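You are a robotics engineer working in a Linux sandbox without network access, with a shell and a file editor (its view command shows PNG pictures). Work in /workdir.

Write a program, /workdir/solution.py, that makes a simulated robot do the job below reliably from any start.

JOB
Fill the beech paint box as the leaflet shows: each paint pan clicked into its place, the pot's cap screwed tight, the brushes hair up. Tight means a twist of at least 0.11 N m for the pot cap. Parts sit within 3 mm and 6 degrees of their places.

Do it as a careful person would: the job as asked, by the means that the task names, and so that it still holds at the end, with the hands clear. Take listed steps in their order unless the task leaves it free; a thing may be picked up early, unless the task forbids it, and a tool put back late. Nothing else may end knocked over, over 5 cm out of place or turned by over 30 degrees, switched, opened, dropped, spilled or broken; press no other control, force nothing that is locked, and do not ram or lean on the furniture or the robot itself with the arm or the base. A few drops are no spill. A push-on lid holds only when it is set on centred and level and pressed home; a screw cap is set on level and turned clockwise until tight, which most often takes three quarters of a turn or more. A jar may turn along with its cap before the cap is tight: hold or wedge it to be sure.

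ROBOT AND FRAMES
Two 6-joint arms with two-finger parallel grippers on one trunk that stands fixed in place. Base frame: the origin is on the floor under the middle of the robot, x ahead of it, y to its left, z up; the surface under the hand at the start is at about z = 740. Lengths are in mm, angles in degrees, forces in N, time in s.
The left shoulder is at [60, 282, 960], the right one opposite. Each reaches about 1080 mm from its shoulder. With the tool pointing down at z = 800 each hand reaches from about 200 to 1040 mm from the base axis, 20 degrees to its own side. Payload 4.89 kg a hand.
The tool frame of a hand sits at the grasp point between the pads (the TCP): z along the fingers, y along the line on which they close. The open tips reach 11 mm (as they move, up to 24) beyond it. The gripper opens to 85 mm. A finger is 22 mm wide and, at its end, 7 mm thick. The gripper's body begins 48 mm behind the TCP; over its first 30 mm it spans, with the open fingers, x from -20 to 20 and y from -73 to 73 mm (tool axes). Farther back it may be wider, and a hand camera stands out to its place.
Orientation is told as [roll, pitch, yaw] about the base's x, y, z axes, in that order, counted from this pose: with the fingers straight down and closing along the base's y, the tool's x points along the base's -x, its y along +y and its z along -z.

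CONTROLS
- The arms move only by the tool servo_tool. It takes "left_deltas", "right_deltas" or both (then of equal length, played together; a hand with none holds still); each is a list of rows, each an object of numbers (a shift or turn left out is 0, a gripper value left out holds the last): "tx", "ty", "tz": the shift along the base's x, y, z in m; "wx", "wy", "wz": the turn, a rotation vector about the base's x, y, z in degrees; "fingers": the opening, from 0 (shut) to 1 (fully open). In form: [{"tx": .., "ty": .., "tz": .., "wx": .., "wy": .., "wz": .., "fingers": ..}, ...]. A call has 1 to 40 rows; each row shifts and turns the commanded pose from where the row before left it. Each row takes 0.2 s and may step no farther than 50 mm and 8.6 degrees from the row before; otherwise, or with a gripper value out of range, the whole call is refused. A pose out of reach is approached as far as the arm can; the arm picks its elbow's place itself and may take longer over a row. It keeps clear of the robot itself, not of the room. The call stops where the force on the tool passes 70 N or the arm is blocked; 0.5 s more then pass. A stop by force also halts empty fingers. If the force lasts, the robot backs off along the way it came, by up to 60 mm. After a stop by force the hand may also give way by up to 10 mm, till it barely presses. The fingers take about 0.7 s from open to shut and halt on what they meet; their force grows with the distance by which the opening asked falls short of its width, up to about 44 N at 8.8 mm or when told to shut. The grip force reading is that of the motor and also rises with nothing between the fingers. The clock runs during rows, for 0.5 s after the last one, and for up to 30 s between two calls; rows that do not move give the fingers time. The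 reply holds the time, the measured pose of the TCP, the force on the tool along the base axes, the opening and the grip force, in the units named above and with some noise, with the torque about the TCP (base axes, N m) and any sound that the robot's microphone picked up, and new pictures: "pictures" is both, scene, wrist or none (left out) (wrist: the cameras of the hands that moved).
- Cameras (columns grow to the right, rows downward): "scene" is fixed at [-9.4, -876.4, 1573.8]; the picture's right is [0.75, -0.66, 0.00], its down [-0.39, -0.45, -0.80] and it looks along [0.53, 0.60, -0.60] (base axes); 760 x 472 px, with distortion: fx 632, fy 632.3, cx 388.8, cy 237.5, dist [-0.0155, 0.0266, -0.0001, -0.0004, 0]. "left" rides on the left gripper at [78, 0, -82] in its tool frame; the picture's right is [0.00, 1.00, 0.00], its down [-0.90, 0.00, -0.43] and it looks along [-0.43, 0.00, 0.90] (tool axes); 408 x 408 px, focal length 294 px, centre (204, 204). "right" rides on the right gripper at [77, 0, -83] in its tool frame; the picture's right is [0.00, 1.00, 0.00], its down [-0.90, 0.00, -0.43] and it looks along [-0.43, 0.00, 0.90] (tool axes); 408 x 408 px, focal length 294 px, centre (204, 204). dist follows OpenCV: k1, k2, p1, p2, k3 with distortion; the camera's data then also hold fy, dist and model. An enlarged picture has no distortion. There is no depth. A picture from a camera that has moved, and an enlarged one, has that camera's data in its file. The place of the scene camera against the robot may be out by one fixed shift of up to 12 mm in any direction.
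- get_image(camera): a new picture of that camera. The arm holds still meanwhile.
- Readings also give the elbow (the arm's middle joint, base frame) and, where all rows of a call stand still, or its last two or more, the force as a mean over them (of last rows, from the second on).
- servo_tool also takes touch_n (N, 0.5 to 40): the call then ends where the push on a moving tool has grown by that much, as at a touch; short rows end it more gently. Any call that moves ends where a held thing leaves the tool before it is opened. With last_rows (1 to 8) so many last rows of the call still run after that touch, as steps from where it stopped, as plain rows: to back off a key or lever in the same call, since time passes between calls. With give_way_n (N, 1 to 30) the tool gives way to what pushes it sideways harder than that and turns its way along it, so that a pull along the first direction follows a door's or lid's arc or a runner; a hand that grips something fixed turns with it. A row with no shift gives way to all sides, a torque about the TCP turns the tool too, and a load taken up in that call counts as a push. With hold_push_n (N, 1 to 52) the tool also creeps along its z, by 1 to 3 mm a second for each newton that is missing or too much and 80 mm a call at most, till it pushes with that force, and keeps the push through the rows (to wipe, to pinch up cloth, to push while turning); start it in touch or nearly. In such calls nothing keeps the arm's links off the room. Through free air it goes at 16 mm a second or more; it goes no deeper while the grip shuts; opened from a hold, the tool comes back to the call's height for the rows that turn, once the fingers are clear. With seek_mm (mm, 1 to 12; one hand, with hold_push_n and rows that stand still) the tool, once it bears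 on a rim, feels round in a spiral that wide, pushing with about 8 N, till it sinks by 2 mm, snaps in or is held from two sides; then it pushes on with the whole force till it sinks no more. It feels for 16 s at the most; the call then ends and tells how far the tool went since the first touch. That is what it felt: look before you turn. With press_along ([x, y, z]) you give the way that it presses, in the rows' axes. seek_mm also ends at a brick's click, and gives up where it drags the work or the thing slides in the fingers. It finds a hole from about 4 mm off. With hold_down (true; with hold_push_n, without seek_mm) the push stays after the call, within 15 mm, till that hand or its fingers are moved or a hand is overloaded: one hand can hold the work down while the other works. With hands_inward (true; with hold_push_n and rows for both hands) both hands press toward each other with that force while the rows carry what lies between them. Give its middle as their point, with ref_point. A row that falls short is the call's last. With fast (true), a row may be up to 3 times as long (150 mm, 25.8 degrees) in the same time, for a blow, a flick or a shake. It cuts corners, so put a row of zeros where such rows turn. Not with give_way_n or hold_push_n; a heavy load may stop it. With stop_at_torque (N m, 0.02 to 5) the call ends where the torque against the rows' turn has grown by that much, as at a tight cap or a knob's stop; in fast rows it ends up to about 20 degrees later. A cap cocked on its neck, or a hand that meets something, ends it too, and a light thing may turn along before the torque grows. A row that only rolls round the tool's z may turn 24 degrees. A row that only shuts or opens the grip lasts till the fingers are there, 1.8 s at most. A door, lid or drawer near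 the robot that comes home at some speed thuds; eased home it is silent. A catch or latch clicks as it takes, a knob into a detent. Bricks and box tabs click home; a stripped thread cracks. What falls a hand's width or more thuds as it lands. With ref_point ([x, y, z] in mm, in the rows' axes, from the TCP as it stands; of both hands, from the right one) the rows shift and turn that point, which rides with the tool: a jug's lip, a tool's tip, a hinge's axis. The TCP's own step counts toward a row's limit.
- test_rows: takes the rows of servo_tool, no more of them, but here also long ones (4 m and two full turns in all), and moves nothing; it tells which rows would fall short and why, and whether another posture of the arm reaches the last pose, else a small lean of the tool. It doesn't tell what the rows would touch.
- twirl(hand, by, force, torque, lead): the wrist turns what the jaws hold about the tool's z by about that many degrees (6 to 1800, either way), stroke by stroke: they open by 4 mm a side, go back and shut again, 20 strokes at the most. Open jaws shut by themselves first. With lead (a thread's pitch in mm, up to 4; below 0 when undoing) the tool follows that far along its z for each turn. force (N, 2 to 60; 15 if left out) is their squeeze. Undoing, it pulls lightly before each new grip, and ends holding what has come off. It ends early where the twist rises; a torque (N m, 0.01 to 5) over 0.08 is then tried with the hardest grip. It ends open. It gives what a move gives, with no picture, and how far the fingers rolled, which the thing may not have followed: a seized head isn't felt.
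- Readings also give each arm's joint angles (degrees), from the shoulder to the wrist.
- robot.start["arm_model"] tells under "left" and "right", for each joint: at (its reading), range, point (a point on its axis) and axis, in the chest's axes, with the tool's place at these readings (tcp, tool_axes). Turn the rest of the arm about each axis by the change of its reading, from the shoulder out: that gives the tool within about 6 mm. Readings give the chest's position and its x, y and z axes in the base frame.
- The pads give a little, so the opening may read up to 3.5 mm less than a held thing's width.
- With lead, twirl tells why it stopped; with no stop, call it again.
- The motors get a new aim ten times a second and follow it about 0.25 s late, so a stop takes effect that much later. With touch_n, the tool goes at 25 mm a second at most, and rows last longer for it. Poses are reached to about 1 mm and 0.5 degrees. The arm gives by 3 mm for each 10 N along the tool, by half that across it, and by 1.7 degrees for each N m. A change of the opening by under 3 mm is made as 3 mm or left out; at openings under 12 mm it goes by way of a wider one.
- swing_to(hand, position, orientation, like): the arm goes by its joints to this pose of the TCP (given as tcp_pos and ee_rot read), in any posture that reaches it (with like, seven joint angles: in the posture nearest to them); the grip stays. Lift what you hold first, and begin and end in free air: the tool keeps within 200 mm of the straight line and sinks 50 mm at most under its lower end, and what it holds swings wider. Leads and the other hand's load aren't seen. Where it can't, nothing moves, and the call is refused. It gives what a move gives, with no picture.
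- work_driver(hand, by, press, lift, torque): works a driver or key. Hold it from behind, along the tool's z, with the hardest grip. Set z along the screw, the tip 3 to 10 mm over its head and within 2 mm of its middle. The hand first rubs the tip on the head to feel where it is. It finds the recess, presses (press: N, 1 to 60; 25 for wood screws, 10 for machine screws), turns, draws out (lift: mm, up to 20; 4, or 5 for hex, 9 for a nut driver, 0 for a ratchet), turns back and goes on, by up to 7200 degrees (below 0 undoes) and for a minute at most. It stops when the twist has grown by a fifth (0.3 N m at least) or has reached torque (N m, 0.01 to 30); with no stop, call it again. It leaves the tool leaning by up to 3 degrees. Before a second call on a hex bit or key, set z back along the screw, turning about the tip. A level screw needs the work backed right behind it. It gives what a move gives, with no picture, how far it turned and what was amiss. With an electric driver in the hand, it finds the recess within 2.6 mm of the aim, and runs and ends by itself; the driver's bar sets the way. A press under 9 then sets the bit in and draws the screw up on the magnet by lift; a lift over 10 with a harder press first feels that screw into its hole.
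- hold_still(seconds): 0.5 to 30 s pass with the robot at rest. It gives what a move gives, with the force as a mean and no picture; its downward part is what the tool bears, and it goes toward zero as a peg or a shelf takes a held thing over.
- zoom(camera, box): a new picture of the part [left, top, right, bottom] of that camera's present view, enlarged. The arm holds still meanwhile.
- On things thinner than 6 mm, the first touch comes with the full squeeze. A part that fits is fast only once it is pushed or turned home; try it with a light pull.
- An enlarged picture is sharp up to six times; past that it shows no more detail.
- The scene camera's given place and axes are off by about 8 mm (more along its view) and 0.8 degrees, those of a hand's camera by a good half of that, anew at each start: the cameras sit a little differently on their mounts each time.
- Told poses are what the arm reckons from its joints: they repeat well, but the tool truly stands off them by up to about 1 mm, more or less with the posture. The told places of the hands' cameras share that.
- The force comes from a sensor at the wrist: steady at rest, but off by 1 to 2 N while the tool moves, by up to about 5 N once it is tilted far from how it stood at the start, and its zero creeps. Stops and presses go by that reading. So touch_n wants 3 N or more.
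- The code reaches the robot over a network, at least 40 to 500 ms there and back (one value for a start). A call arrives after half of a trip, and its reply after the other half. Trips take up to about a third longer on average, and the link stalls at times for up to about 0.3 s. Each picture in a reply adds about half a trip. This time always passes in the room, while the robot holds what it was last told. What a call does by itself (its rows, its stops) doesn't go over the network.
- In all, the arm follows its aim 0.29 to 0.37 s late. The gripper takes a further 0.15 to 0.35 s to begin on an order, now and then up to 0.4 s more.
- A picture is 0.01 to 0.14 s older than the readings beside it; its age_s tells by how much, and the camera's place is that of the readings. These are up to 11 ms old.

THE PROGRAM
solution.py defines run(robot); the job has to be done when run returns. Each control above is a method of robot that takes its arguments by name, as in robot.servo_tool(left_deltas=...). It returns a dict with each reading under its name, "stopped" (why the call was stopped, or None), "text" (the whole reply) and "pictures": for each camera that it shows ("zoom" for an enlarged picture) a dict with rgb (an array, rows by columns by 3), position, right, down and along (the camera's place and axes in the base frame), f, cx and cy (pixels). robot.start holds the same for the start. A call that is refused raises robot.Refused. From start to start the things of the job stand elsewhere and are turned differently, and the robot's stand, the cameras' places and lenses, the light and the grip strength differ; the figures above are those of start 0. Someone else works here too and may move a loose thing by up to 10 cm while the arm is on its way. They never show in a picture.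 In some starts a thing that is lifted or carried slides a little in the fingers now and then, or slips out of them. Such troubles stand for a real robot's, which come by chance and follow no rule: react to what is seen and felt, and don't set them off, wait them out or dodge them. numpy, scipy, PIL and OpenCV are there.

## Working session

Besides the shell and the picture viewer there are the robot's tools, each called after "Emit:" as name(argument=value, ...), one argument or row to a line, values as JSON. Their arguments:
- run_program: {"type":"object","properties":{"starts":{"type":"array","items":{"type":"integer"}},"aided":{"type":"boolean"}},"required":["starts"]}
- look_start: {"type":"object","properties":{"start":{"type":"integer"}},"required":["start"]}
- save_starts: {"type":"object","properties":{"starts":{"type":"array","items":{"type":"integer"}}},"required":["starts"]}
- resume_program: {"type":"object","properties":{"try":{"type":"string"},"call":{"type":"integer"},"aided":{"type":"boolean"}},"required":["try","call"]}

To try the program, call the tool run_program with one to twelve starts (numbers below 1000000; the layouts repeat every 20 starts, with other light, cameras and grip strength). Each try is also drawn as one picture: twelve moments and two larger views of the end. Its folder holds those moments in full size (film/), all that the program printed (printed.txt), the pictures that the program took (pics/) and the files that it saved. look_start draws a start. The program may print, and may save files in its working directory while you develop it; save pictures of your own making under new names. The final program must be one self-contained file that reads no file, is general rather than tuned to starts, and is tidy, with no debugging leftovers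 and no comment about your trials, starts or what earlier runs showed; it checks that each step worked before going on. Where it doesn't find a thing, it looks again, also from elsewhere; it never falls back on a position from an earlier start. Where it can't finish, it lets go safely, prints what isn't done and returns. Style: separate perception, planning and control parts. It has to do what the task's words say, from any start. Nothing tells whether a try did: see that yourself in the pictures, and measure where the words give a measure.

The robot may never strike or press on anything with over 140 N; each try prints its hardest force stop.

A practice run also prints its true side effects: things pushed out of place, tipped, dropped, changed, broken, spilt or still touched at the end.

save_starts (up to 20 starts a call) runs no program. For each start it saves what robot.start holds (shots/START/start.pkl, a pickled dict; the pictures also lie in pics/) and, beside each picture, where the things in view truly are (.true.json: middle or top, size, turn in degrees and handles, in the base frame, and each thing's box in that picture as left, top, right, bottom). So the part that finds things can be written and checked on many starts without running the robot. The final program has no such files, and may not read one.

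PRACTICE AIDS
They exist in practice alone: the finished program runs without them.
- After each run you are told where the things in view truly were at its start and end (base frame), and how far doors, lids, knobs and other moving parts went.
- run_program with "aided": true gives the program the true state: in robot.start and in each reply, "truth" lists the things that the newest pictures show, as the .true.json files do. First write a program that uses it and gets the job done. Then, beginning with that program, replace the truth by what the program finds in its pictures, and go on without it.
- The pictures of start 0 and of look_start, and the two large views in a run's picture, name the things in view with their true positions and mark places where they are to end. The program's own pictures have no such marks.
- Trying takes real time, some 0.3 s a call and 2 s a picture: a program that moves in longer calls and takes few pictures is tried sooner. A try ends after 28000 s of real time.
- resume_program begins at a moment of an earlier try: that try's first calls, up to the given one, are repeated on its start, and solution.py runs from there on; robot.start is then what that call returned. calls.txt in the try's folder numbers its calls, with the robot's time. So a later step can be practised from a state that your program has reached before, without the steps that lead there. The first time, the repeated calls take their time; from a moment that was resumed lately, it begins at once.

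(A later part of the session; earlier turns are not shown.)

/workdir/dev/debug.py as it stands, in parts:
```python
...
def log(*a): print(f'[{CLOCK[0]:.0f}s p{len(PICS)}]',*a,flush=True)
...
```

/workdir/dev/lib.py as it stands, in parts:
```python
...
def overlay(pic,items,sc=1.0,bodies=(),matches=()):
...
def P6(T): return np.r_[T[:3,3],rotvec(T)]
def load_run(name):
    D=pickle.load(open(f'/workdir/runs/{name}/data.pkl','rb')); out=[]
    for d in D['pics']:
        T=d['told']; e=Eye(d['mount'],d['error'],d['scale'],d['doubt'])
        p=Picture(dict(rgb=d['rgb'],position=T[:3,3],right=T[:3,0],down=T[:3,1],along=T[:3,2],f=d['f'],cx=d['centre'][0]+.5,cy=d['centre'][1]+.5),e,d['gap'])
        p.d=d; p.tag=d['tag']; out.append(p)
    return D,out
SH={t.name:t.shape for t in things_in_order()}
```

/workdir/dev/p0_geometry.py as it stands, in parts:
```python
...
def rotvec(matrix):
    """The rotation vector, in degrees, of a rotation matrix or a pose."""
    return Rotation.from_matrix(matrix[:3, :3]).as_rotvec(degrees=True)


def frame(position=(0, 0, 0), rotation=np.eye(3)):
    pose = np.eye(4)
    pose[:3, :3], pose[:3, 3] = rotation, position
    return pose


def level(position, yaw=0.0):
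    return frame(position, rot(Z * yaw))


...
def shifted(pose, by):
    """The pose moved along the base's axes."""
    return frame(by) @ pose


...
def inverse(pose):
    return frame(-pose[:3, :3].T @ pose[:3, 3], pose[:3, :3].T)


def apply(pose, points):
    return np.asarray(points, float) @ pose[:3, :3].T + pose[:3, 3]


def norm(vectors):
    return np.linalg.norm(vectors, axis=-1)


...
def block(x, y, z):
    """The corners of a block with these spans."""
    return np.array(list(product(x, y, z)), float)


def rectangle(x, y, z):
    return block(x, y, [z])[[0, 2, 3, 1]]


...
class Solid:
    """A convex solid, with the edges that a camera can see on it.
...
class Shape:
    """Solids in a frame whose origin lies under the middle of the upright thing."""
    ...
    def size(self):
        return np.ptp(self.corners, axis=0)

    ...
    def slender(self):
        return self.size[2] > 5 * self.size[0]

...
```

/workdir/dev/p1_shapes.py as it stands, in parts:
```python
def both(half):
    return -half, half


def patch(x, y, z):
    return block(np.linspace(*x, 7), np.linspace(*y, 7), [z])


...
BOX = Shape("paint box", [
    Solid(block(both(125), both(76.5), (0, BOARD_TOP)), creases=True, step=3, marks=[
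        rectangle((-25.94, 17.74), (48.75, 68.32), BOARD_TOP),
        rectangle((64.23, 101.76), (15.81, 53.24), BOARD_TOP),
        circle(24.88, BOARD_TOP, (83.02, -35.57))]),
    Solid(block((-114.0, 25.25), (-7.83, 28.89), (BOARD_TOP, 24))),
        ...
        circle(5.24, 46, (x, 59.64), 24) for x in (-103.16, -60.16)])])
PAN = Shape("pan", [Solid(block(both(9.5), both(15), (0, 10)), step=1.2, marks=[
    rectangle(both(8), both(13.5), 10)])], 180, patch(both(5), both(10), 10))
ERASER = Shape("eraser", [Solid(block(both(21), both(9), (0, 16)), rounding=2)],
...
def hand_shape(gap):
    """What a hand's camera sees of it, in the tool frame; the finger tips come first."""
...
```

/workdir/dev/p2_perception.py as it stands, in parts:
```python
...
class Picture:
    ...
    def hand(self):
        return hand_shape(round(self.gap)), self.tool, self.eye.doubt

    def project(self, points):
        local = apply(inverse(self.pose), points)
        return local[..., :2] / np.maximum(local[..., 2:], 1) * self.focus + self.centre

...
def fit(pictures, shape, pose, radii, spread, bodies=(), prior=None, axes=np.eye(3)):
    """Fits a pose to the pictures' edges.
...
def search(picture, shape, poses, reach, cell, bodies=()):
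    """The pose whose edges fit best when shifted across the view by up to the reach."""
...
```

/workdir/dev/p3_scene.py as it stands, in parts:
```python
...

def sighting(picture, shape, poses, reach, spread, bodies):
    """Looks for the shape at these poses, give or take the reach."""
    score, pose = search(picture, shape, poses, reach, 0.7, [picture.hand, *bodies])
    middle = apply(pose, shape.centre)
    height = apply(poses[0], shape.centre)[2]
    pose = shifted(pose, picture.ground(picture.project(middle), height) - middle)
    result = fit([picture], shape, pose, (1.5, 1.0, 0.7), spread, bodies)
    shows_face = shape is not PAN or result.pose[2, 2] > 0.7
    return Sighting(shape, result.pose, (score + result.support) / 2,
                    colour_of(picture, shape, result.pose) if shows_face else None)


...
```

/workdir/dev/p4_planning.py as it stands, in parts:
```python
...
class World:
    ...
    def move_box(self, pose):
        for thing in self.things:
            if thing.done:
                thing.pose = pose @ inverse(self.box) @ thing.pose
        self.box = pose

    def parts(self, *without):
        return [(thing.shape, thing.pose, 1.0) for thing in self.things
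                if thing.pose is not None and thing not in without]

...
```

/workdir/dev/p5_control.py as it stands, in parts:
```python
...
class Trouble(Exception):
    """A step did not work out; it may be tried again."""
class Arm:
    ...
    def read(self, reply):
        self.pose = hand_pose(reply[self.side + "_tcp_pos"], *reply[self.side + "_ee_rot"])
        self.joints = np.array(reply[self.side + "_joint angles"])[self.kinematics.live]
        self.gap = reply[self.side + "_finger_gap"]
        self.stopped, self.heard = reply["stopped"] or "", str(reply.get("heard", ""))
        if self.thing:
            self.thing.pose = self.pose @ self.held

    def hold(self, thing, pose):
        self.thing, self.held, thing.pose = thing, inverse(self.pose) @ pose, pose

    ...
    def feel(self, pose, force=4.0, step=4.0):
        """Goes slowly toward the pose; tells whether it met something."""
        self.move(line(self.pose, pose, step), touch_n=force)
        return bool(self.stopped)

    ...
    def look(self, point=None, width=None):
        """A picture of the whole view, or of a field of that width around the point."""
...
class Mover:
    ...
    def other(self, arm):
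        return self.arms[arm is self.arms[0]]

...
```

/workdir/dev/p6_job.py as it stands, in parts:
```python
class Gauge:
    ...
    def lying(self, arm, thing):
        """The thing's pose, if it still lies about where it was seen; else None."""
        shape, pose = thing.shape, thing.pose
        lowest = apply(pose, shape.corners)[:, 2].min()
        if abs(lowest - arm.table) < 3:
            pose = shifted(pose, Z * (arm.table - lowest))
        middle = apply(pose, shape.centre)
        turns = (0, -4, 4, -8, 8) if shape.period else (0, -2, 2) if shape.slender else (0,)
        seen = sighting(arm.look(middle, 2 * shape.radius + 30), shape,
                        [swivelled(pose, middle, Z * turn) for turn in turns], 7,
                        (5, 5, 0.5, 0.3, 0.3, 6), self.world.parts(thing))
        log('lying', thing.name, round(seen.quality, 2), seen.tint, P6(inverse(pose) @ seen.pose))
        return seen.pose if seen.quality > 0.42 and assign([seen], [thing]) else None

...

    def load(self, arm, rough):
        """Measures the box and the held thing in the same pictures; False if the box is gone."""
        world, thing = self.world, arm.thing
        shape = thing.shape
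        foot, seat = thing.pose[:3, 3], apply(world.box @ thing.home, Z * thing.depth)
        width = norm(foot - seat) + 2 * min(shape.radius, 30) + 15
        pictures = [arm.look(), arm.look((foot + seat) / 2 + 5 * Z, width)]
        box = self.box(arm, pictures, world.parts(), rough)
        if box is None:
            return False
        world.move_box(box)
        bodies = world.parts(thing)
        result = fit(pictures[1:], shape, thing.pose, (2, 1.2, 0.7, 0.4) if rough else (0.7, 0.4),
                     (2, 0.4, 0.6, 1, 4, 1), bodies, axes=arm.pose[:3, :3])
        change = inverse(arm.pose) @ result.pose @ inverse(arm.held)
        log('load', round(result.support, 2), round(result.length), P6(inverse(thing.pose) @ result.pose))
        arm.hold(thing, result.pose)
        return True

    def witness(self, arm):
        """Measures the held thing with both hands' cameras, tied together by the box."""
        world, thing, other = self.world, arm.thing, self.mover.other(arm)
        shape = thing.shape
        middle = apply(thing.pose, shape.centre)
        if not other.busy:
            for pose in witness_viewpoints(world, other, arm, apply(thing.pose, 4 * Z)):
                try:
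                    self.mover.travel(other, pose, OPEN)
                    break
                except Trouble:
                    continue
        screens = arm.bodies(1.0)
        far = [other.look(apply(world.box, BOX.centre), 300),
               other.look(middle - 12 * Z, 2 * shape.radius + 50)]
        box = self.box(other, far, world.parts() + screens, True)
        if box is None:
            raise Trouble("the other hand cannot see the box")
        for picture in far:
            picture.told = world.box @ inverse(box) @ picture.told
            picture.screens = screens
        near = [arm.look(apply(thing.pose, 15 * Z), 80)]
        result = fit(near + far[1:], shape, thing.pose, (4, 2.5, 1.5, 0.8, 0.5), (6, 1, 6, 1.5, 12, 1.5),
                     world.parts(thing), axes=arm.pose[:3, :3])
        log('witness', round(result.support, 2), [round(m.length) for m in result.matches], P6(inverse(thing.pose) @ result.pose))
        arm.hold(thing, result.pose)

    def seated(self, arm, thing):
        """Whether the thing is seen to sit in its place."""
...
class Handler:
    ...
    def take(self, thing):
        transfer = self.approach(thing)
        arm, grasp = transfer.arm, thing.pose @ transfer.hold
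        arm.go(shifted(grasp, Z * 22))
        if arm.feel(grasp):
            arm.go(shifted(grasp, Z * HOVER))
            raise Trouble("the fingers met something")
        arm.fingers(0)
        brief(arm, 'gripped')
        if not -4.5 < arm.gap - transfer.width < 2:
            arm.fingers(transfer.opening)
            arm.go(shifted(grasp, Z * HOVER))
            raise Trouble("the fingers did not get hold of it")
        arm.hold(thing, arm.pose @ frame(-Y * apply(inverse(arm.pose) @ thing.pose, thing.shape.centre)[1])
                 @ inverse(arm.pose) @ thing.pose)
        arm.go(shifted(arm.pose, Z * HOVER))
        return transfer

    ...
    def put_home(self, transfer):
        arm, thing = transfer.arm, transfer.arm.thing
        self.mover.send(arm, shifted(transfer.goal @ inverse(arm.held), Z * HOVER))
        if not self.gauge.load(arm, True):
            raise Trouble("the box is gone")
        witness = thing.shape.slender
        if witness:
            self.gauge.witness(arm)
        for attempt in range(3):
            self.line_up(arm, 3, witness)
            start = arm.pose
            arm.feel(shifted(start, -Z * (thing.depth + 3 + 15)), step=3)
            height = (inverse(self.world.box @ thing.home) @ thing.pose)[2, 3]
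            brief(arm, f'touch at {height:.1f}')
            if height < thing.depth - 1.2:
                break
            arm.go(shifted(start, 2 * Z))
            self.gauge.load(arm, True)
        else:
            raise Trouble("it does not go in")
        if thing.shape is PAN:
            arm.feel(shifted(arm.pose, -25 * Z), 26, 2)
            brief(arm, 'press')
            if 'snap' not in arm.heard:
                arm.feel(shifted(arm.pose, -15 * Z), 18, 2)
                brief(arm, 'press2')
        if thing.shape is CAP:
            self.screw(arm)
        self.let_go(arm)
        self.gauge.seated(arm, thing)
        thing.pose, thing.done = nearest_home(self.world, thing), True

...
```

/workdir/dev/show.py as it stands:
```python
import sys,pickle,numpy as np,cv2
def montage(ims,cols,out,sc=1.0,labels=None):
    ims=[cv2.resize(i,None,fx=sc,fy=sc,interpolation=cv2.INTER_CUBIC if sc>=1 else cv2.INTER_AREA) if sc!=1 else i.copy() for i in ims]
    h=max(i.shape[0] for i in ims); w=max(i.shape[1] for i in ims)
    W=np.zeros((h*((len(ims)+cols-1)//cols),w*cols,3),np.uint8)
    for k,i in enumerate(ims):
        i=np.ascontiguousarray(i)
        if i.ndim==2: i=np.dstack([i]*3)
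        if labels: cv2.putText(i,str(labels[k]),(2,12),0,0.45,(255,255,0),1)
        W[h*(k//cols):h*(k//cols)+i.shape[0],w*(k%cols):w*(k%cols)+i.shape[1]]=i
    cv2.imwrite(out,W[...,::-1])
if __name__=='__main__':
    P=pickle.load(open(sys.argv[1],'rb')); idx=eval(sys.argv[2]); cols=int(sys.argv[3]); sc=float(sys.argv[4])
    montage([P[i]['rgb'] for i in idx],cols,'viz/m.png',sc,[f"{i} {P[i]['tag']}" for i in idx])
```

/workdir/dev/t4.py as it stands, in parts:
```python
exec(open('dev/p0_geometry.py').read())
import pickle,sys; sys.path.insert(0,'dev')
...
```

Emit:
run_program(
  starts=[0,1,2],
  aided=true,
)

```text
start 0: the program ran to its end; ended at 207 s after 135 calls; force stops 0; side effects: none; picture: runs/009_start0/film.png
truly, at the start (base frame, mm): beech paint box middle [682.0, 7.0, 763.0], turned 101.0 degrees; red paintbrush middle [752.0, -280.0, 756.0], turned -176.0 degrees; green paintbrush middle [801.0, -273.0, 756.0], turned 8.0 degrees; mixing dish middle [656.0, -218.0, 748.0], turned -136.0 degrees; square water pot middle [884.0, -345.0, 762.0], turned 105.0 degrees; block eraser middle [572.0, -172.0, 748.0], turned 151.0 degrees; yellow paint pan middle [846.0, 403.0, 745.0], turned 40.0 degrees; orange paint pan middle [778.0, 237.0, 745.0], turned 154.0 degrees; red paint pan middle [849.0, 102.0, 745.0], turned 100.0 degrees; pink paint pan middle [561.0, 240.0, 745.0], turned 120.0 degrees; purple paint pan middle [717.0, 228.0, 745.0], turned -91.0 degrees; blue paint pan middle [778.0, 305.0, 745.0], turned -109.0 degrees; teal paint pan middle [563.0, 421.0, 745.0], turned -152.0 degrees; green paint pan middle [922.0, 288.0, 745.0], turned 117.0 degrees; beige paint pan middle [639.0, 231.0, 745.0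], turned 33.0 degrees; brown paint pan middle [816.0, -19.0, 745.0], turned -4.0 degrees
truly, at the end (base frame, mm): beech paint box middle [683.0, 7.0, 763.0], turned 101.0 degrees; red paintbrush middle [752.0, -280.0, 756.0], turned -176.0 degrees; green paintbrush middle [801.0, -273.0, 756.0], turned 8.0 degrees; mixing dish middle [656.0, -218.0, 748.0], turned -136.0 degrees; square water pot middle [884.0, -345.0, 762.0], turned 105.0 degrees; block eraser middle [572.0, -172.0, 748.0], turned 151.0 degrees; yellow paint pan middle [692.0, -95.0, 766.0], turned -79.0 degrees; orange paint pan middle [778.0, 237.0, 745.0], turned 154.0 degrees; red paint pan middle [849.0, 102.0, 745.0], turned 100.0 degrees; pink paint pan middle [561.0, 240.0, 745.0], turned 120.0 degrees; purple paint pan middle [717.0, 228.0, 745.0], turned -91.0 degrees; blue paint pan middle [778.0, 305.0, 745.0], turned -109.0 degrees; teal paint pan middle [563.0, 421.0, 745.0], turned -152.0 degrees; green paint pan middle [922.0, 288.0, 745.0], turned 117.0 degrees; beige paint pan middle [639.0, 231.0, 745.0], turned 33.0 degrees; brown paint pan middle [816.0, -19.0, 745.0], turned -4.0 degrees
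61.58]), array([-0., -0.,  1.]))
[166s p67] cap (array([ 593.11, -333.39,  746.92]), array([-0., -0.,  1.]))
[166s p67] red brush (array([ 752.78, -277.9 ,  755.41]), array([ 0.1 , -0.99, -0.01]))
[166s p67] green brush (array([ 801.06, -271.3 ,  755.81]), array([ 0.1 , -0.99, -0.01]))
[166s p67] plan yellow pan left True [  0.    0.   28.3   0.  180.    0. ] 30.0
[175s p68] lying yellow pan 0.82 [ 0.54  1.54 -0.22] [-1.16 -0.83  0.07 -0.   -0.05 -0.09]
[181s p68] gripped [846.3, 403.1, 769.3] [-0.1, -0.1, 39.7] F [-0.2, 0.4, 0.3] M [-0.08, -0.05, 0.02] gap 30.1 43.9 |  {}
[186s p70] box 0.96 1463 [-0.13  0.12  0.22  0.    0.09  0.02]
[186s p70] load 0.74 123 [-0.91  0.2  -0.34 -0.07  0.58  0.07]
[186s p70] miss [-1.67  0.59 38.2   0.09  0.68  0.31]
[189s p72] box 0.95 978 [-0.28 -0.14  0.07  0.03 -0.01 -0.05]
[189s p72] load 0.49 126 [-0.47  0.17  0.04 -0.2   1.08  0.16]
[189s p72] miss [-1.38  0.22 -0.43 -0.18  1.16  0.31]
[192s p74] box 0.95 912 [ 0.12  0.22  0.06 -0.01 -0.03  0.01]
[192s p74] load 0.73 122 [ 0.39 -0.13  0.09  0.15  0.12 -0.27]
[192s p74] miss [ 1.03 -0.06  0.04  0.16  0.15 -0.46]
[194s p76] box 0.94 914 [-0.05 -0.14 -0.16 -0.    0.01 -0.02]
[194s p76] load 0.78 123 [ 0.49 -0.04 -0.01  0.04 -0.95 -0.05]
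[194s p76] miss [ 0.49 -0.02  0.57  0.19 -0.79 -0.  ]
[197s p78] box 0.93 922 [0.06 0.02 0.13 0.03 0.01 0.01]
[197s p78] load 0.9 123 [ 0.48  0.12 -0.42 -0.2  -1.23  0.05]
[200s p78] touch at 1.8 [692.0, -94.8, 793.0] [-0.3, -1.1, -79.0] F [-0.2, 0.3, 1.2] M [-0.02, -0.02, 0.01] gap 30.1 43.7 | stopped in row 4 (left hand): the force on the tool changed by as much as was asked; the commanded pose now lies on the row's line, as far along as the tool got {}
[203s p78] press [691.7, -94.5, 791.5] [-0.1, -1.1, -79.0] F [-0.6, -0.4, 0.0] M [0.06, -0.04, -0.01] gap 30.1 43.5 | stopped in row 10 (left hand): the force on the tool changed by as much as was asked; the commanded pose now lies on the row's line, as far along as the tool go {'heard': 'snap'}
Traceback (most recent call last):
  File "solution.py", line 1758, in run
    if tr.home: h.put_home(tr); break
                ~~~~~~~~~~^^^^
  File "solution.py", line 1703, in put_home
    self.gauge.seated(arm, thing)
    ~~~~~~~~~~~~~~~~~^^^^^^^^^^^^
  File "solution.py", line 1599, in seated
    world.parts(thing) + [(BOX, world.box, -0.5)] * shape.slender)
                         ~~~~~~~~~~~~~~~~~~~~~~~~~^~~~~~~~~~~~~~~
TypeError: can't multiply sequence by non-int of type 'numpy.bool'

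start 1: the program ran to its end; ended at 187 s after 130 calls; force stops 0; side effects: none; picture: runs/009_start1/film.png
truly, at the start (base frame, mm): beech paint box middle [682.0, -60.0, 763.0], turned -89.0 degrees; red paintbrush middle [690.0, -356.0, 756.0], turned -157.0 degrees; green paintbrush middle [734.0, -334.0, 756.0], turned 27.0 degrees; mixing dish middle [569.0, -272.0, 748.0], turned 158.0 degrees; square water pot middle [582.0, -357.0, 762.0], turned 91.0 degrees; block eraser middle [699.0, -518.0, 748.0], turned 75.0 degrees; yellow paint pan middle [785.0, 401.0, 745.0], turned 142.0 degrees; orange paint pan middle [721.0, 360.0, 745.0], turned -139.0 degrees; red paint pan middle [722.0, 225.0, 745.0], turned -90.0 degrees; pink paint pan middle [938.0, 156.0, 745.0], turned -111.0 degrees; purple paint pan middle [551.0, 241.0, 745.0], turned 113.0 degrees; blue paint pan middle [660.0, -247.0, 745.0], turned 90.0 degrees; teal paint pan middle [655.0, 101.0, 745.0], turned -86.0 degrees; green paint pan middle [453.0, 83.0, 745.0], turned -141.0 degrees; beige paint pan middle [712.0, 125.0, 745.0], turned -29.0 degrees; brown paint pan middle [724.0, -242.0, 745.0], turned -73.0 degrees
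truly, at the end (base frame, mm): beech paint box middle [682.0, -60.0, 763.0], turned -89.0 degrees; red paintbrush middle [690.0, -356.0, 756.0], turned -157.0 degrees; green paintbrush middle [734.0, -334.0, 756.0], turned 27.0 degrees; mixing dish middle [569.0, -272.0, 748.0], turned 158.0 degrees; square water pot middle [582.0, -357.0, 762.0], turned 91.0 degrees; block eraser middle [699.0, -518.0, 748.0], turned 75.0 degrees; yellow paint pan middle [691.0, 42.0, 766.0], turned 91.0 degrees; orange paint pan middle [721.0, 360.0, 745.0], turned -139.0 degrees; red paint pan middle [722.0, 225.0, 745.0], turned -90.0 degrees; pink paint pan middle [938.0, 156.0, 745.0], turned -111.0 degrees; purple paint pan middle [551.0, 241.0, 745.0], turned 113.0 degrees; blue paint pan middle [660.0, -247.0, 745.0], turned 90.0 degrees; teal paint pan middle [655.0, 101.0, 745.0], turned -86.0 degrees; green paint pan middle [453.0, 83.0, 745.0], turned -141.0 degrees; beige paint pan middle [712.0, 125.0, 745.0], turned -29.0 degrees; brown paint pan middle [724.0, -242.0, 745.0], turned -73.0 degrees
 p56] recb red brush 0.68 [-0.52  0.83 -0.62] [ 690.64 -355.09  755.97] [ 0.42 -0.91 -0.  ]
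[138s p64] recb green brush 0.76 [ 0.3  -0.26 -0.69] [ 733.78 -333.86  755.84] [ 0.42 -0.91 -0.01]
[158s p70] tables [np.float64(739.5605532005126), np.float64(740.0057091741397)] cpu 14.858631381
[158s p70] eraser (array([ 700.05, -517.31,  748.17]), array([ 0., -0.,  1.]))
[158s p70] dish (array([ 569.61, -270.74,  748.48]), array([-0., -0.,  1.]))
[158s p70] pot (array([ 582.63, -356.63,  762.05]), array([-0.,  0.,  1.]))
[158s p70] cap (array([ 856.11, -448.07,  746.81]), array([0., 0., 1.]))
[158s p70] red brush (array([ 690.39, -355.56,  755.53]), array([ 0.42, -0.91, -0.  ]))
[158s p70] green brush (array([ 734.  , -333.97,  755.8 ]), array([ 0.42, -0.91, -0.01]))
[158s p70] plan yellow pan left True [  0.    0.   28.3 180.   -0.    0. ] 30.0
[166s p71] lying yellow pan 0.81 [ 0.53  1.54 -0.32] [ 0.35  0.56  0.04  0.01  0.02 -0.08]
[172s p71] gripped [785.9, 399.9, 768.2] [0.2, 0.0, -38.0] F [-0.5, 0.8, 2.7] M [-0.09, 0.0, -0.01] gap 30.0 28.6 |  {}
[176s p73] box 0.71 1475 [ 0.47 -0.33  0.19 -0.07 -0.11 -0.01]
[176s p73] load 0.92 124 [ 0.29 -0.32 -0.29  0.11 -0.05 -0.14]
[176s p73] miss [-0.23 -0.22 39.42  0.32 -0.12  0.01]
[178s p75] box 0.69 809 [-0.15  0.3  -0.31  0.01  0.11 -0.05]
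[178s p75] load 0.93 124 [-0.49 -0.33 -0.12  0.05  0.38 -0.13]
[178s p75] miss [-0.31 -0.02 -0.48 -0.12  0.67  0.03]
[181s p75] touch at 0.9 [690.2, 40.2, 790.4] [0.5, -0.3, -88.7] F [1.8, 0.6, 1.3] M [-0.09, 0.27, -0.03] gap 30.0 28.9 | stopped in row 4 (left hand): the force on the tool changed by as much as was asked; the commanded pose now lies on the row's line, as far along as the tool got {}
[183s p75] press [690.6, 39.7, 789.2] [0.4, -0.3, -88.8] F [1.1, 0.6, 2.8] M [-0.01, 0.28, -0.08] gap 30.0 28.4 | stopped in row 9 (left hand): the force on the tool changed by as much as was asked; the commanded pose now lies on the row's line, as far along as the tool got {'heard': 'snap'}
Traceback (most recent call last):
  File "solution.py", line 1758, in run
    if tr.home: h.put_home(tr); break
                ~~~~~~~~~~^^^^
  File "solution.py", line 1703, in put_home
    self.gauge.seated(arm, thing)
    ~~~~~~~~~~~~~~~~~^^^^^^^^^^^^
  File "solution.py", line 1599, in seated
    world.parts(thing) + [(BOX, world.box, -0.5)] * shape.slender)
                         ~~~~~~~~~~~~~~~~~~~~~~~~~^~~~~~~~~~~~~~~
TypeError: can't multiply sequence by non-int of type 'numpy.bool'

start 2: the program ran to its end; ended at 188 s after 130 calls; force stops 0; side effects: none; picture: runs/009_start2/film.png
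truly, at the start (base frame, mm): beech paint box middle [583.0, 57.0, 763.0], turned -162.0 degrees; red paintbrush middle [596.0, -200.0, 756.0], turned -174.0 degrees; green paintbrush middle [644.0, -192.0, 756.0], turned 10.0 degrees; mixing dish middle [480.0, -111.0, 748.0], turned -148.0 degrees; square water pot middle [661.0, -347.0, 762.0], turned 152.0 degrees; block eraser middle [436.0, -226.0, 748.0], turned 78.0 degrees; yellow paint pan middle [686.0, 272.0, 745.0], turned -110.0 degrees; orange paint pan middle [733.0, 361.0, 745.0], turned -62.0 degrees; red paint pan middle [527.0, 477.0, 745.0], turned 101.0 degrees; pink paint pan middle [694.0, -93.0, 745.0], turned 143.0 degrees; purple paint pan middle [627.0, 206.0, 745.0], turned -71.0 degrees; blue paint pan middle [538.0, 252.0, 745.0], turned 121.0 degrees; teal paint pan middle [646.0, 377.0, 745.0], turned 84.0 degrees; green paint pan middle [587.0, 341.0, 745.0], turned -110.0 degrees; beige paint pan middle [545.0, 198.0, 745.0], turned 99.0 degrees; brown paint pan middle [855.0, 239.0, 745.0], turned -116.0 degrees
truly, at the end (base frame, mm): beech paint box middle [583.0, 57.0, 763.0], turned -162.0 degrees; red paintbrush middle [596.0, -200.0, 756.0], turned -174.0 degrees; green paintbrush middle [644.0, -192.0, 756.0], turned 10.0 degrees; square water pot middle [661.0, -347.0, 762.0], turned 152.0 degrees; block eraser middle [436.0, -226.0, 748.0], turned 78.0 degrees; yellow paint pan middle [682.0, 79.0, 767.0], turned -163.0 degrees; orange paint pan middle [733.0, 361.0, 745.0], turned -62.0 degrees; red paint pan middle [527.0, 477.0, 745.0], turned 101.0 degrees; purple paint pan middle [627.0, 206.0, 745.0], turned -71.0 degrees; blue paint pan middle [538.0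, 252.0, 745.0], turned 121.0 degrees; teal paint pan middle [646.0, 377.0, 745.0], turned 84.0 degrees; green paint pan middle [587.0, 341.0, 745.0], turned -110.0 degrees; beige paint pan middle [545.0, 198.0, 745.0], turned 99.0 degrees; brown paint pan middle [855.0, 239.0, 745.0], turned -116.0 degrees; grey paint pan middle [451.0, 300.0, 745.0], turned 153.0 degrees; black paint pan middle [401.0, 162.0, 745.0], turned -115.0 degrees
p68] pot (array([ 660.8 , -346.65,  762.  ]), array([-0.,  0.,  1.]))
[155s p68] cap (array([ 585.16, -354.42,  746.82]), array([-0., -0.,  1.]))
[155s p68] red brush (array([ 595.22, -199.29,  755.48]), array([ 0.14, -0.99, -0.  ]))
[155s p68] green brush (array([ 643.32, -191.09,  755.62]), array([ 0.14, -0.99, -0.  ]))
[155s p68] plan yellow pan left True [  0.    0.   28.3 180.   -0.    0. ] 30.0
[163s p69] lying yellow pan 0.82 [ 0.4   1.26 -0.17] [-1.29  0.31 -0.07  0.    0.02 -0.01]
[169s p69] gripped [685.1, 271.6, 767.8] [0.0, -0.1, -110.7] F [-0.5, 0.1, 0.9] M [-0.02, -0.06, 0.01] gap 30.0 37.3 |  {}
[172s p71] box 0.7 1438 [ 1.21 -0.49 -0.06  0.01 -0.08  0.06]
[172s p71] load 0.78 123 [-1.47  0.16  0.19 -0.12  8.1  -0.2 ]
[172s p71] miss [-0.35 -1.34 39.    0.03  7.78 -0.32]
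[175s p73] box 0.81 829 [-0.24  0.03  0.05  0.01 -0.12  0.01]
[175s p73] load 0.74 122 [ 0.29  0.06 -0.35 -0.07 -0.32 -0.05]
[175s p73] miss [ 0.39  0.21  0.87 -0.14 -0.37  0.09]
[177s p75] box 0.77 823 [ 0.19 -0.14  0.02 -0.03  0.05 -0.07]
[177s p75] load 0.79 120 [-0.39 -0.04 -0.11 -0.08  0.08  0.  ]
[177s p75] miss [ 0.16  0.3  -1.04 -0.25 -0.23  0.17]
[179s p75] touch at 1.8 [679.1, 77.4, 790.7] [0.0, 7.9, -162.0] F [0.1, 0.6, 0.7] M [-0.12, 0.06, -0.03] gap 30.0 36.6 | stopped in row 3 (left hand): the force on the tool changed by as much as was asked; the commanded pose now lies on the row's line, as far along as the tool got {}
[182s p75] press [679.5, 77.5, 789.8] [0.0, 7.9, -162.0] F [-0.6, 0.6, 2.9] M [-0.09, -0.03, -0.03] gap 30.0 36.1 | stopped in row 9 (left hand): the force on the tool changed by as much as was asked; the commanded pose now lies on the row's line, as far along as the tool got {}
[184s p75] press2 [679.5, 77.5, 789.8] [0.0, 7.9, -162.0] F [-0.5, 0.7, 3.6] M [-0.07, 0.09, -0.03] gap 30.0 36.5 | stopped in row 7 (left hand): the force on the tool changed by as much as was asked; the commanded pose now lies on the row's line, as far along as the tool got {}
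Traceback (most recent call last):
  File "solution.py", line 1758, in run
    if tr.home: h.put_home(tr); break
                ~~~~~~~~~~^^^^
  File "solution.py", line 1703, in put_home
    self.gauge.seated(arm, thing)
    ~~~~~~~~~~~~~~~~~^^^^^^^^^^^^
  File "solution.py", line 1599, in seated
    world.parts(thing) + [(BOX, world.box, -0.5)] * shape.slender)
                         ~~~~~~~~~~~~~~~~~~~~~~~~~^~~~~~~~~~~~~~~
TypeError: can't multiply sequence by non-int of type 'numpy.bool'
```

```bash
cd /workdir; cat > dev/t17.py <<'EOF'
exec(open('dev/lib.py').read())
D,P=load_run(sys.argv[1]); ims=[];lab=[]
for i in eval(sys.argv[2]):
    p=P[i]; d=p.d; items=[(BOX,d['box'])]; bod=[]
    if d['thing']:
        pose=d['tcp']@d['held']; items.append((SH[d['thing']],pose))
    ims.append(overlay(p,items,float(sys.argv[4]) if len(sys.argv)>4 else 1.0)); lab.append(f'{i} {p.tag}')
montage(ims,int(sys.argv[3]),'viz/m.png',1,labels=lab); print(P[i].rgb.shape)
EOF
python3 dev/t17.py 009_start0 "[68,69,71,73,75,77]" 3 1.2
```

```text
(408, 408, 3)
```

View /workdir/viz/m.png

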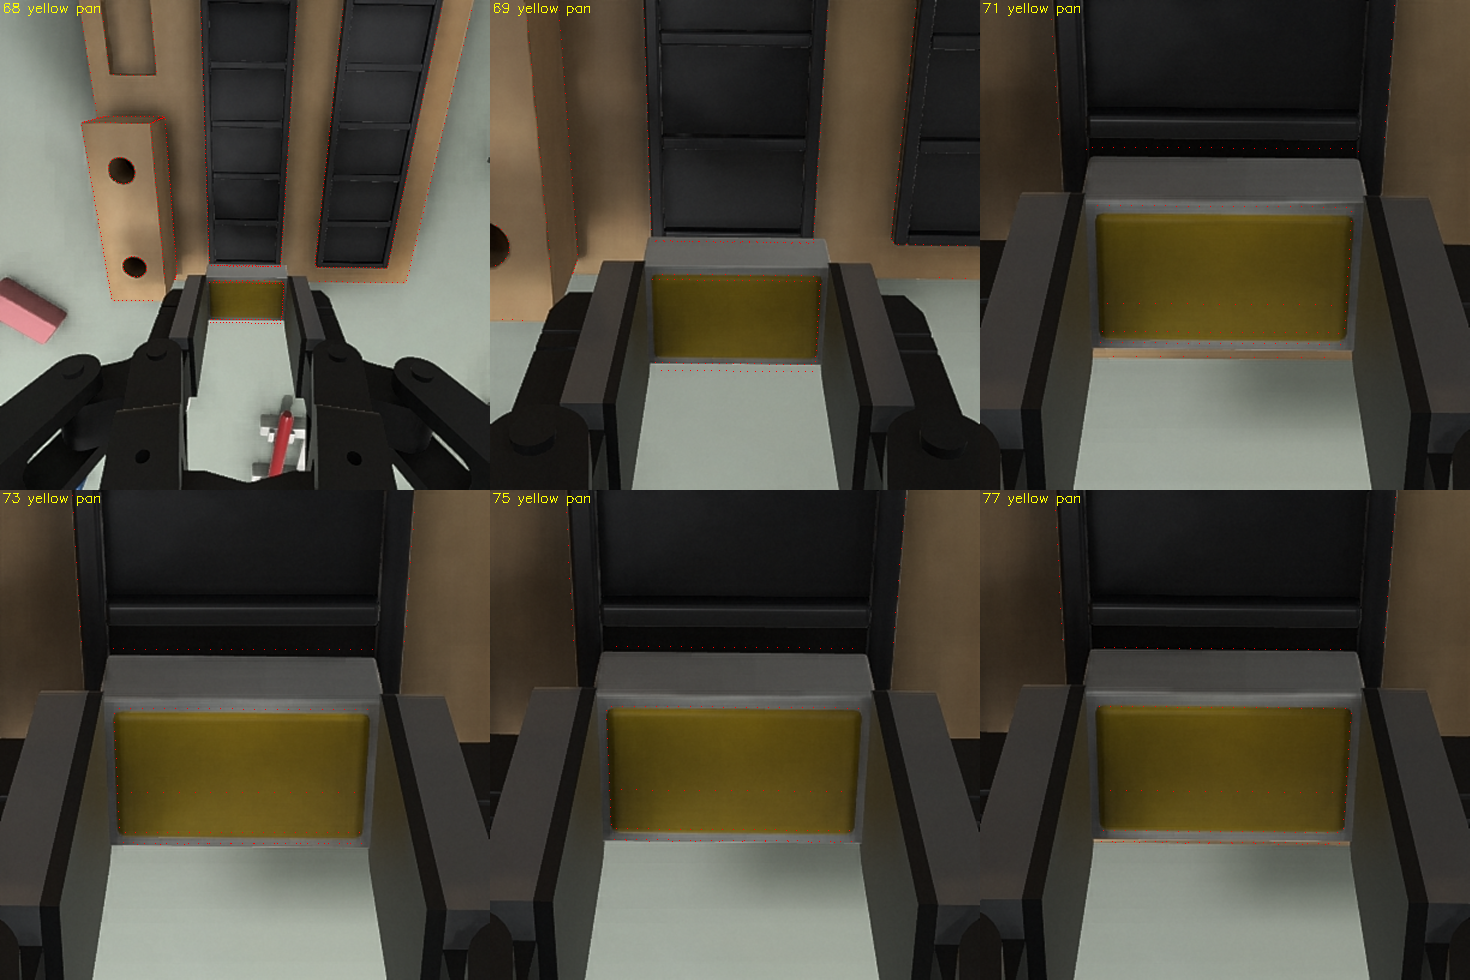

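```bash
cd /workdir; cat > dev/t18.py <<'EOF'
exec(open('dev/lib.py').read())
ims=[]
for run,i in (('009_start0',77),('009_start1',74),('009_start2',74),('009_start0',67)):
    D,P=load_run(run); p=P[i]; d=p.d
    pose=d['tcp']@d['held'] if d['thing'] else level([846.2,403.1,740],40)
    sc,pose=search(p,PAN,[pose],3,0.3,[p.hand])
    r=fit([p],PAN,pose,(0.7,0.5,0.4),(2,1,0.6,1,4,1),axes=d['tcp'][:3,:3])
    print(sc,r.support,P6(inverse(d['tcp'])@r.pose))
    im=overlay(p,[(PAN,r.pose)],2.4); im=np.uint8(255*(im/255.)**0.6)
    c=(p.project(apply(r.pose,PAN.centre))*2.4).astype(int); im=im[max(0,c[1]-260):c[1]+260,max(0,c[0]-380):c[0]+380]
    ims.append(im)
montage(ims,2,'viz/m.png',1)
EOF
python3 dev/t18.py
```

```text
0.7245449368092095 0.8979211583278702 [ -0.17   0.31  29.77   0.03 179.48   0.1 ]
0.8072892842731654 0.9261562225035217 [   0.87    0.67   29.   -179.74   -0.04   -0.56]
0.7476081957841422 0.8009449273015682 [ -1.54  -0.83  28.06 179.29   0.03  11.9 ]
0.7549291814890787 0.9452971991629591 [  0.18  -0.76  72.19   0.2  178.98   0.35]
```

View /workdir/viz/m.png

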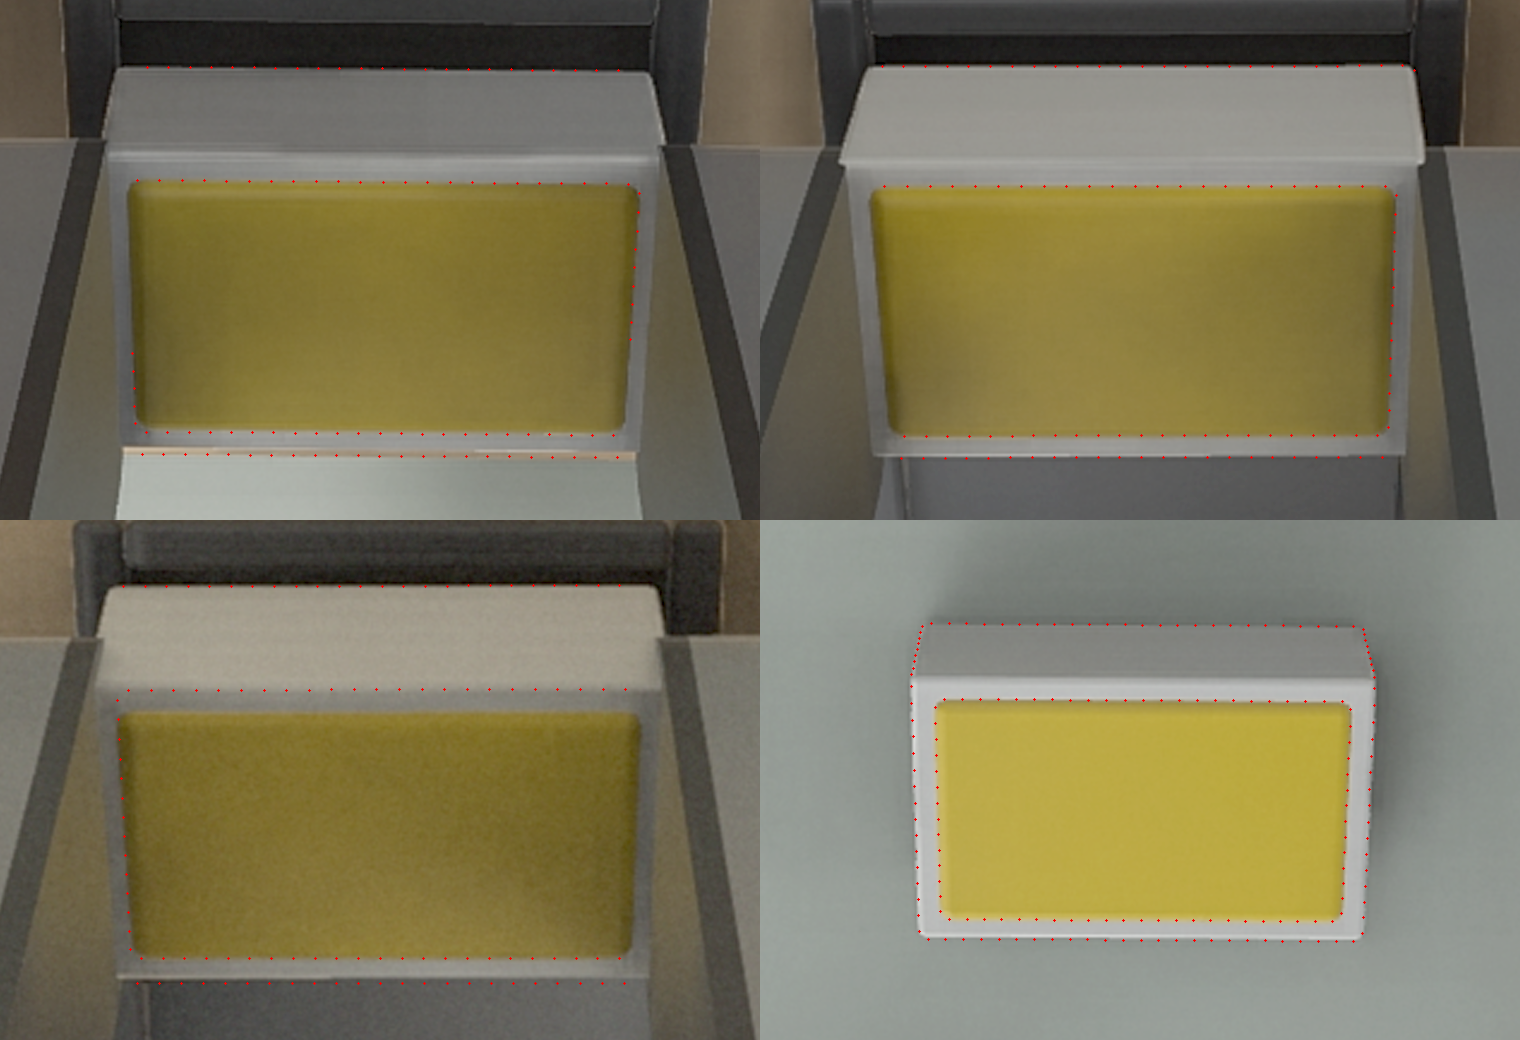

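```bash
cd /workdir; python3 - <<'EOF'
def sub(f,a,b,n=1):
    s=open(f).read(); assert s.count(a)>=1,(f,a); 
    s=s.replace(a,b) if n==0 else s.replace(a,b,n); open(f,'w').write(s)
sub('dev/p1_shapes.py','''PAN = Shape("pan", [Solid(block(both(9.5), both(15), (0, 10)), step=1.2, marks=[
    rectangle(both(8), both(13.5), 10)])], 180, patch(both(5), both(10), 10))''','''PAN = Shape("pan", [Solid(block(both(9.4), both(14.95), (0.1, 9.9)), creases=True, step=1.2, marks=[
    rectangle(both(7.95), both(13.5), 10)])], 180, patch(both(5), both(10), 10))''')
sub('dev/p0_geometry.py','return self.size[2] > 5 * self.size[0]','return bool(self.size[2] > 5 * self.size[0])')
sub('dev/p2_perception.py','''        return hand_shape(round(self.gap)), self.tool, self.eye.doubt''','''        """The hand in view; what lies between its fingers is left free."""
        return hand_shape(round(self.gap + 4.5)), self.tool, self.eye.doubt''')
f='dev/p6_job.py'
s=open(f).read()
i=s.index('    def load(self, arm, rough):'); j=s.index('    def witness(self, arm):')
s=s[:i]+'''    def grip(self, arm, thing):
        """Measures the thing between the fingers while it still lies on its support."""
        shape, pose = thing.shape, thing.pose
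        pose = shifted(pose, -arm.pose[:3, 1] * apply(inverse(arm.pose) @ pose, shape.centre)[1])
        if not shape.slender:
            picture = arm.look(apply(pose, shape.centre), 2 * shape.radius + 12)
            seen = sighting(picture, shape, [pose], 3, (2, 2, 0.5, 0.2, 0.2, 2), [], 0.35)
            log('grip', round(seen.quality, 2), P6(inverse(pose) @ seen.pose), P6(inverse(arm.pose) @ seen.pose))
            pose = seen.pose if seen.quality > 0.42 else pose
        arm.hold(thing, pose)

    def load(self, arm, rough):
        """Measures the box, and tells whether the held thing still sits in the fingers as it did."""
        world, thing = self.world, arm.thing
        shape = thing.shape
        foot, seat = thing.pose[:3, 3], apply(world.box @ thing.home, Z * thing.depth)
        width = norm(foot - seat) + 2 * min(shape.radius, 30) + 25
        pictures = [arm.look(), arm.look((foot + seat) / 2 + 5 * Z, width)]
        box = self.box(arm, pictures, world.parts(), rough)
        if box is None:
            raise Trouble("the box is gone")
        world.move_box(box)
        bodies = world.parts(thing)
        score, pose = search(pictures[1], shape, [thing.pose], 6, 0.35, [pictures[1].hand])
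        result = fit(pictures[1:], shape, pose, (0.7, 0.5), (2, 1, 0.6, 0.5, 2, 0.5), bodies,
                     thing.pose, arm.pose[:3, :3])
        shift = arm.pose[:3, :3].T @ (apply(result.pose, shape.centre) - apply(thing.pose, shape.centre))
        turn = arm.pose[:3, :3].T @ rotvec(result.pose @ inverse(thing.pose))
        log('load', round(score, 2), round(result.support, 2), round(result.length), shift, turn)
        return norm(shift) < 0.8 and norm(turn) < 2 and result.support > 0.5

'''+s[j:]
open(f,'w').write(s)
sub(f,'''        arm.hold(thing, arm.pose @ frame(-Y * apply(inverse(arm.pose) @ thing.pose, thing.shape.centre)[1])
                 @ inverse(arm.pose) @ thing.pose)
''','''        self.gauge.grip(arm, thing)
''')
sub(f,'''        if not self.gauge.load(arm, True):
            raise Trouble("the box is gone")
        witness = thing.shape.slender
''','''        witness = not self.gauge.load(arm, True) or thing.shape.slender
''')
sub(f,'''            arm.feel(shifted(arm.pose, -25 * Z), 26, 2)''','''            arm.feel(shifted(arm.pose, -25 * Z), 24, 2)''')
sub(f,'''                arm.feel(shifted(arm.pose, -15 * Z), 18, 2)''','''                arm.feel(shifted(arm.pose, -30 * Z), 38, 2)''')
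sub(f,'''        self.gauge.seated(arm, thing)
''','''        self.gauge.seated(self.mover.other(arm) if thing.shape.slender else arm, thing)
''')
f='dev/p3_scene.py'
sub(f,'''def sighting(picture, shape, poses, reach, spread, bodies):''','''def sighting(picture, shape, poses, reach, spread, bodies, cell=0.7):''')
sub(f,'''search(picture, shape, poses, reach, 0.7, [picture.hand, *bodies])''','''search(picture, shape, poses, reach, cell, [picture.hand, *bodies])''')
sub(f,'''pose, (1.5, 1.0, 0.7), spread, bodies)''','''pose, cell * np.array([2, 1.4, 1]), spread, bodies)''')
sub('dev/p6_job.py','''(5, 5, 0.5, 0.3, 0.3, 6), self.world.parts(thing))''','''(5, 5, 0.5, 0.3, 0.3, 6), self.world.parts(thing), 0.5)''')
EOF
sed -i 's/\[:160\]/[:90]/' dev/debug.py
dev/build.sh dev/debug.py dev/exp2.py
```

```text
1781 solution.py
```

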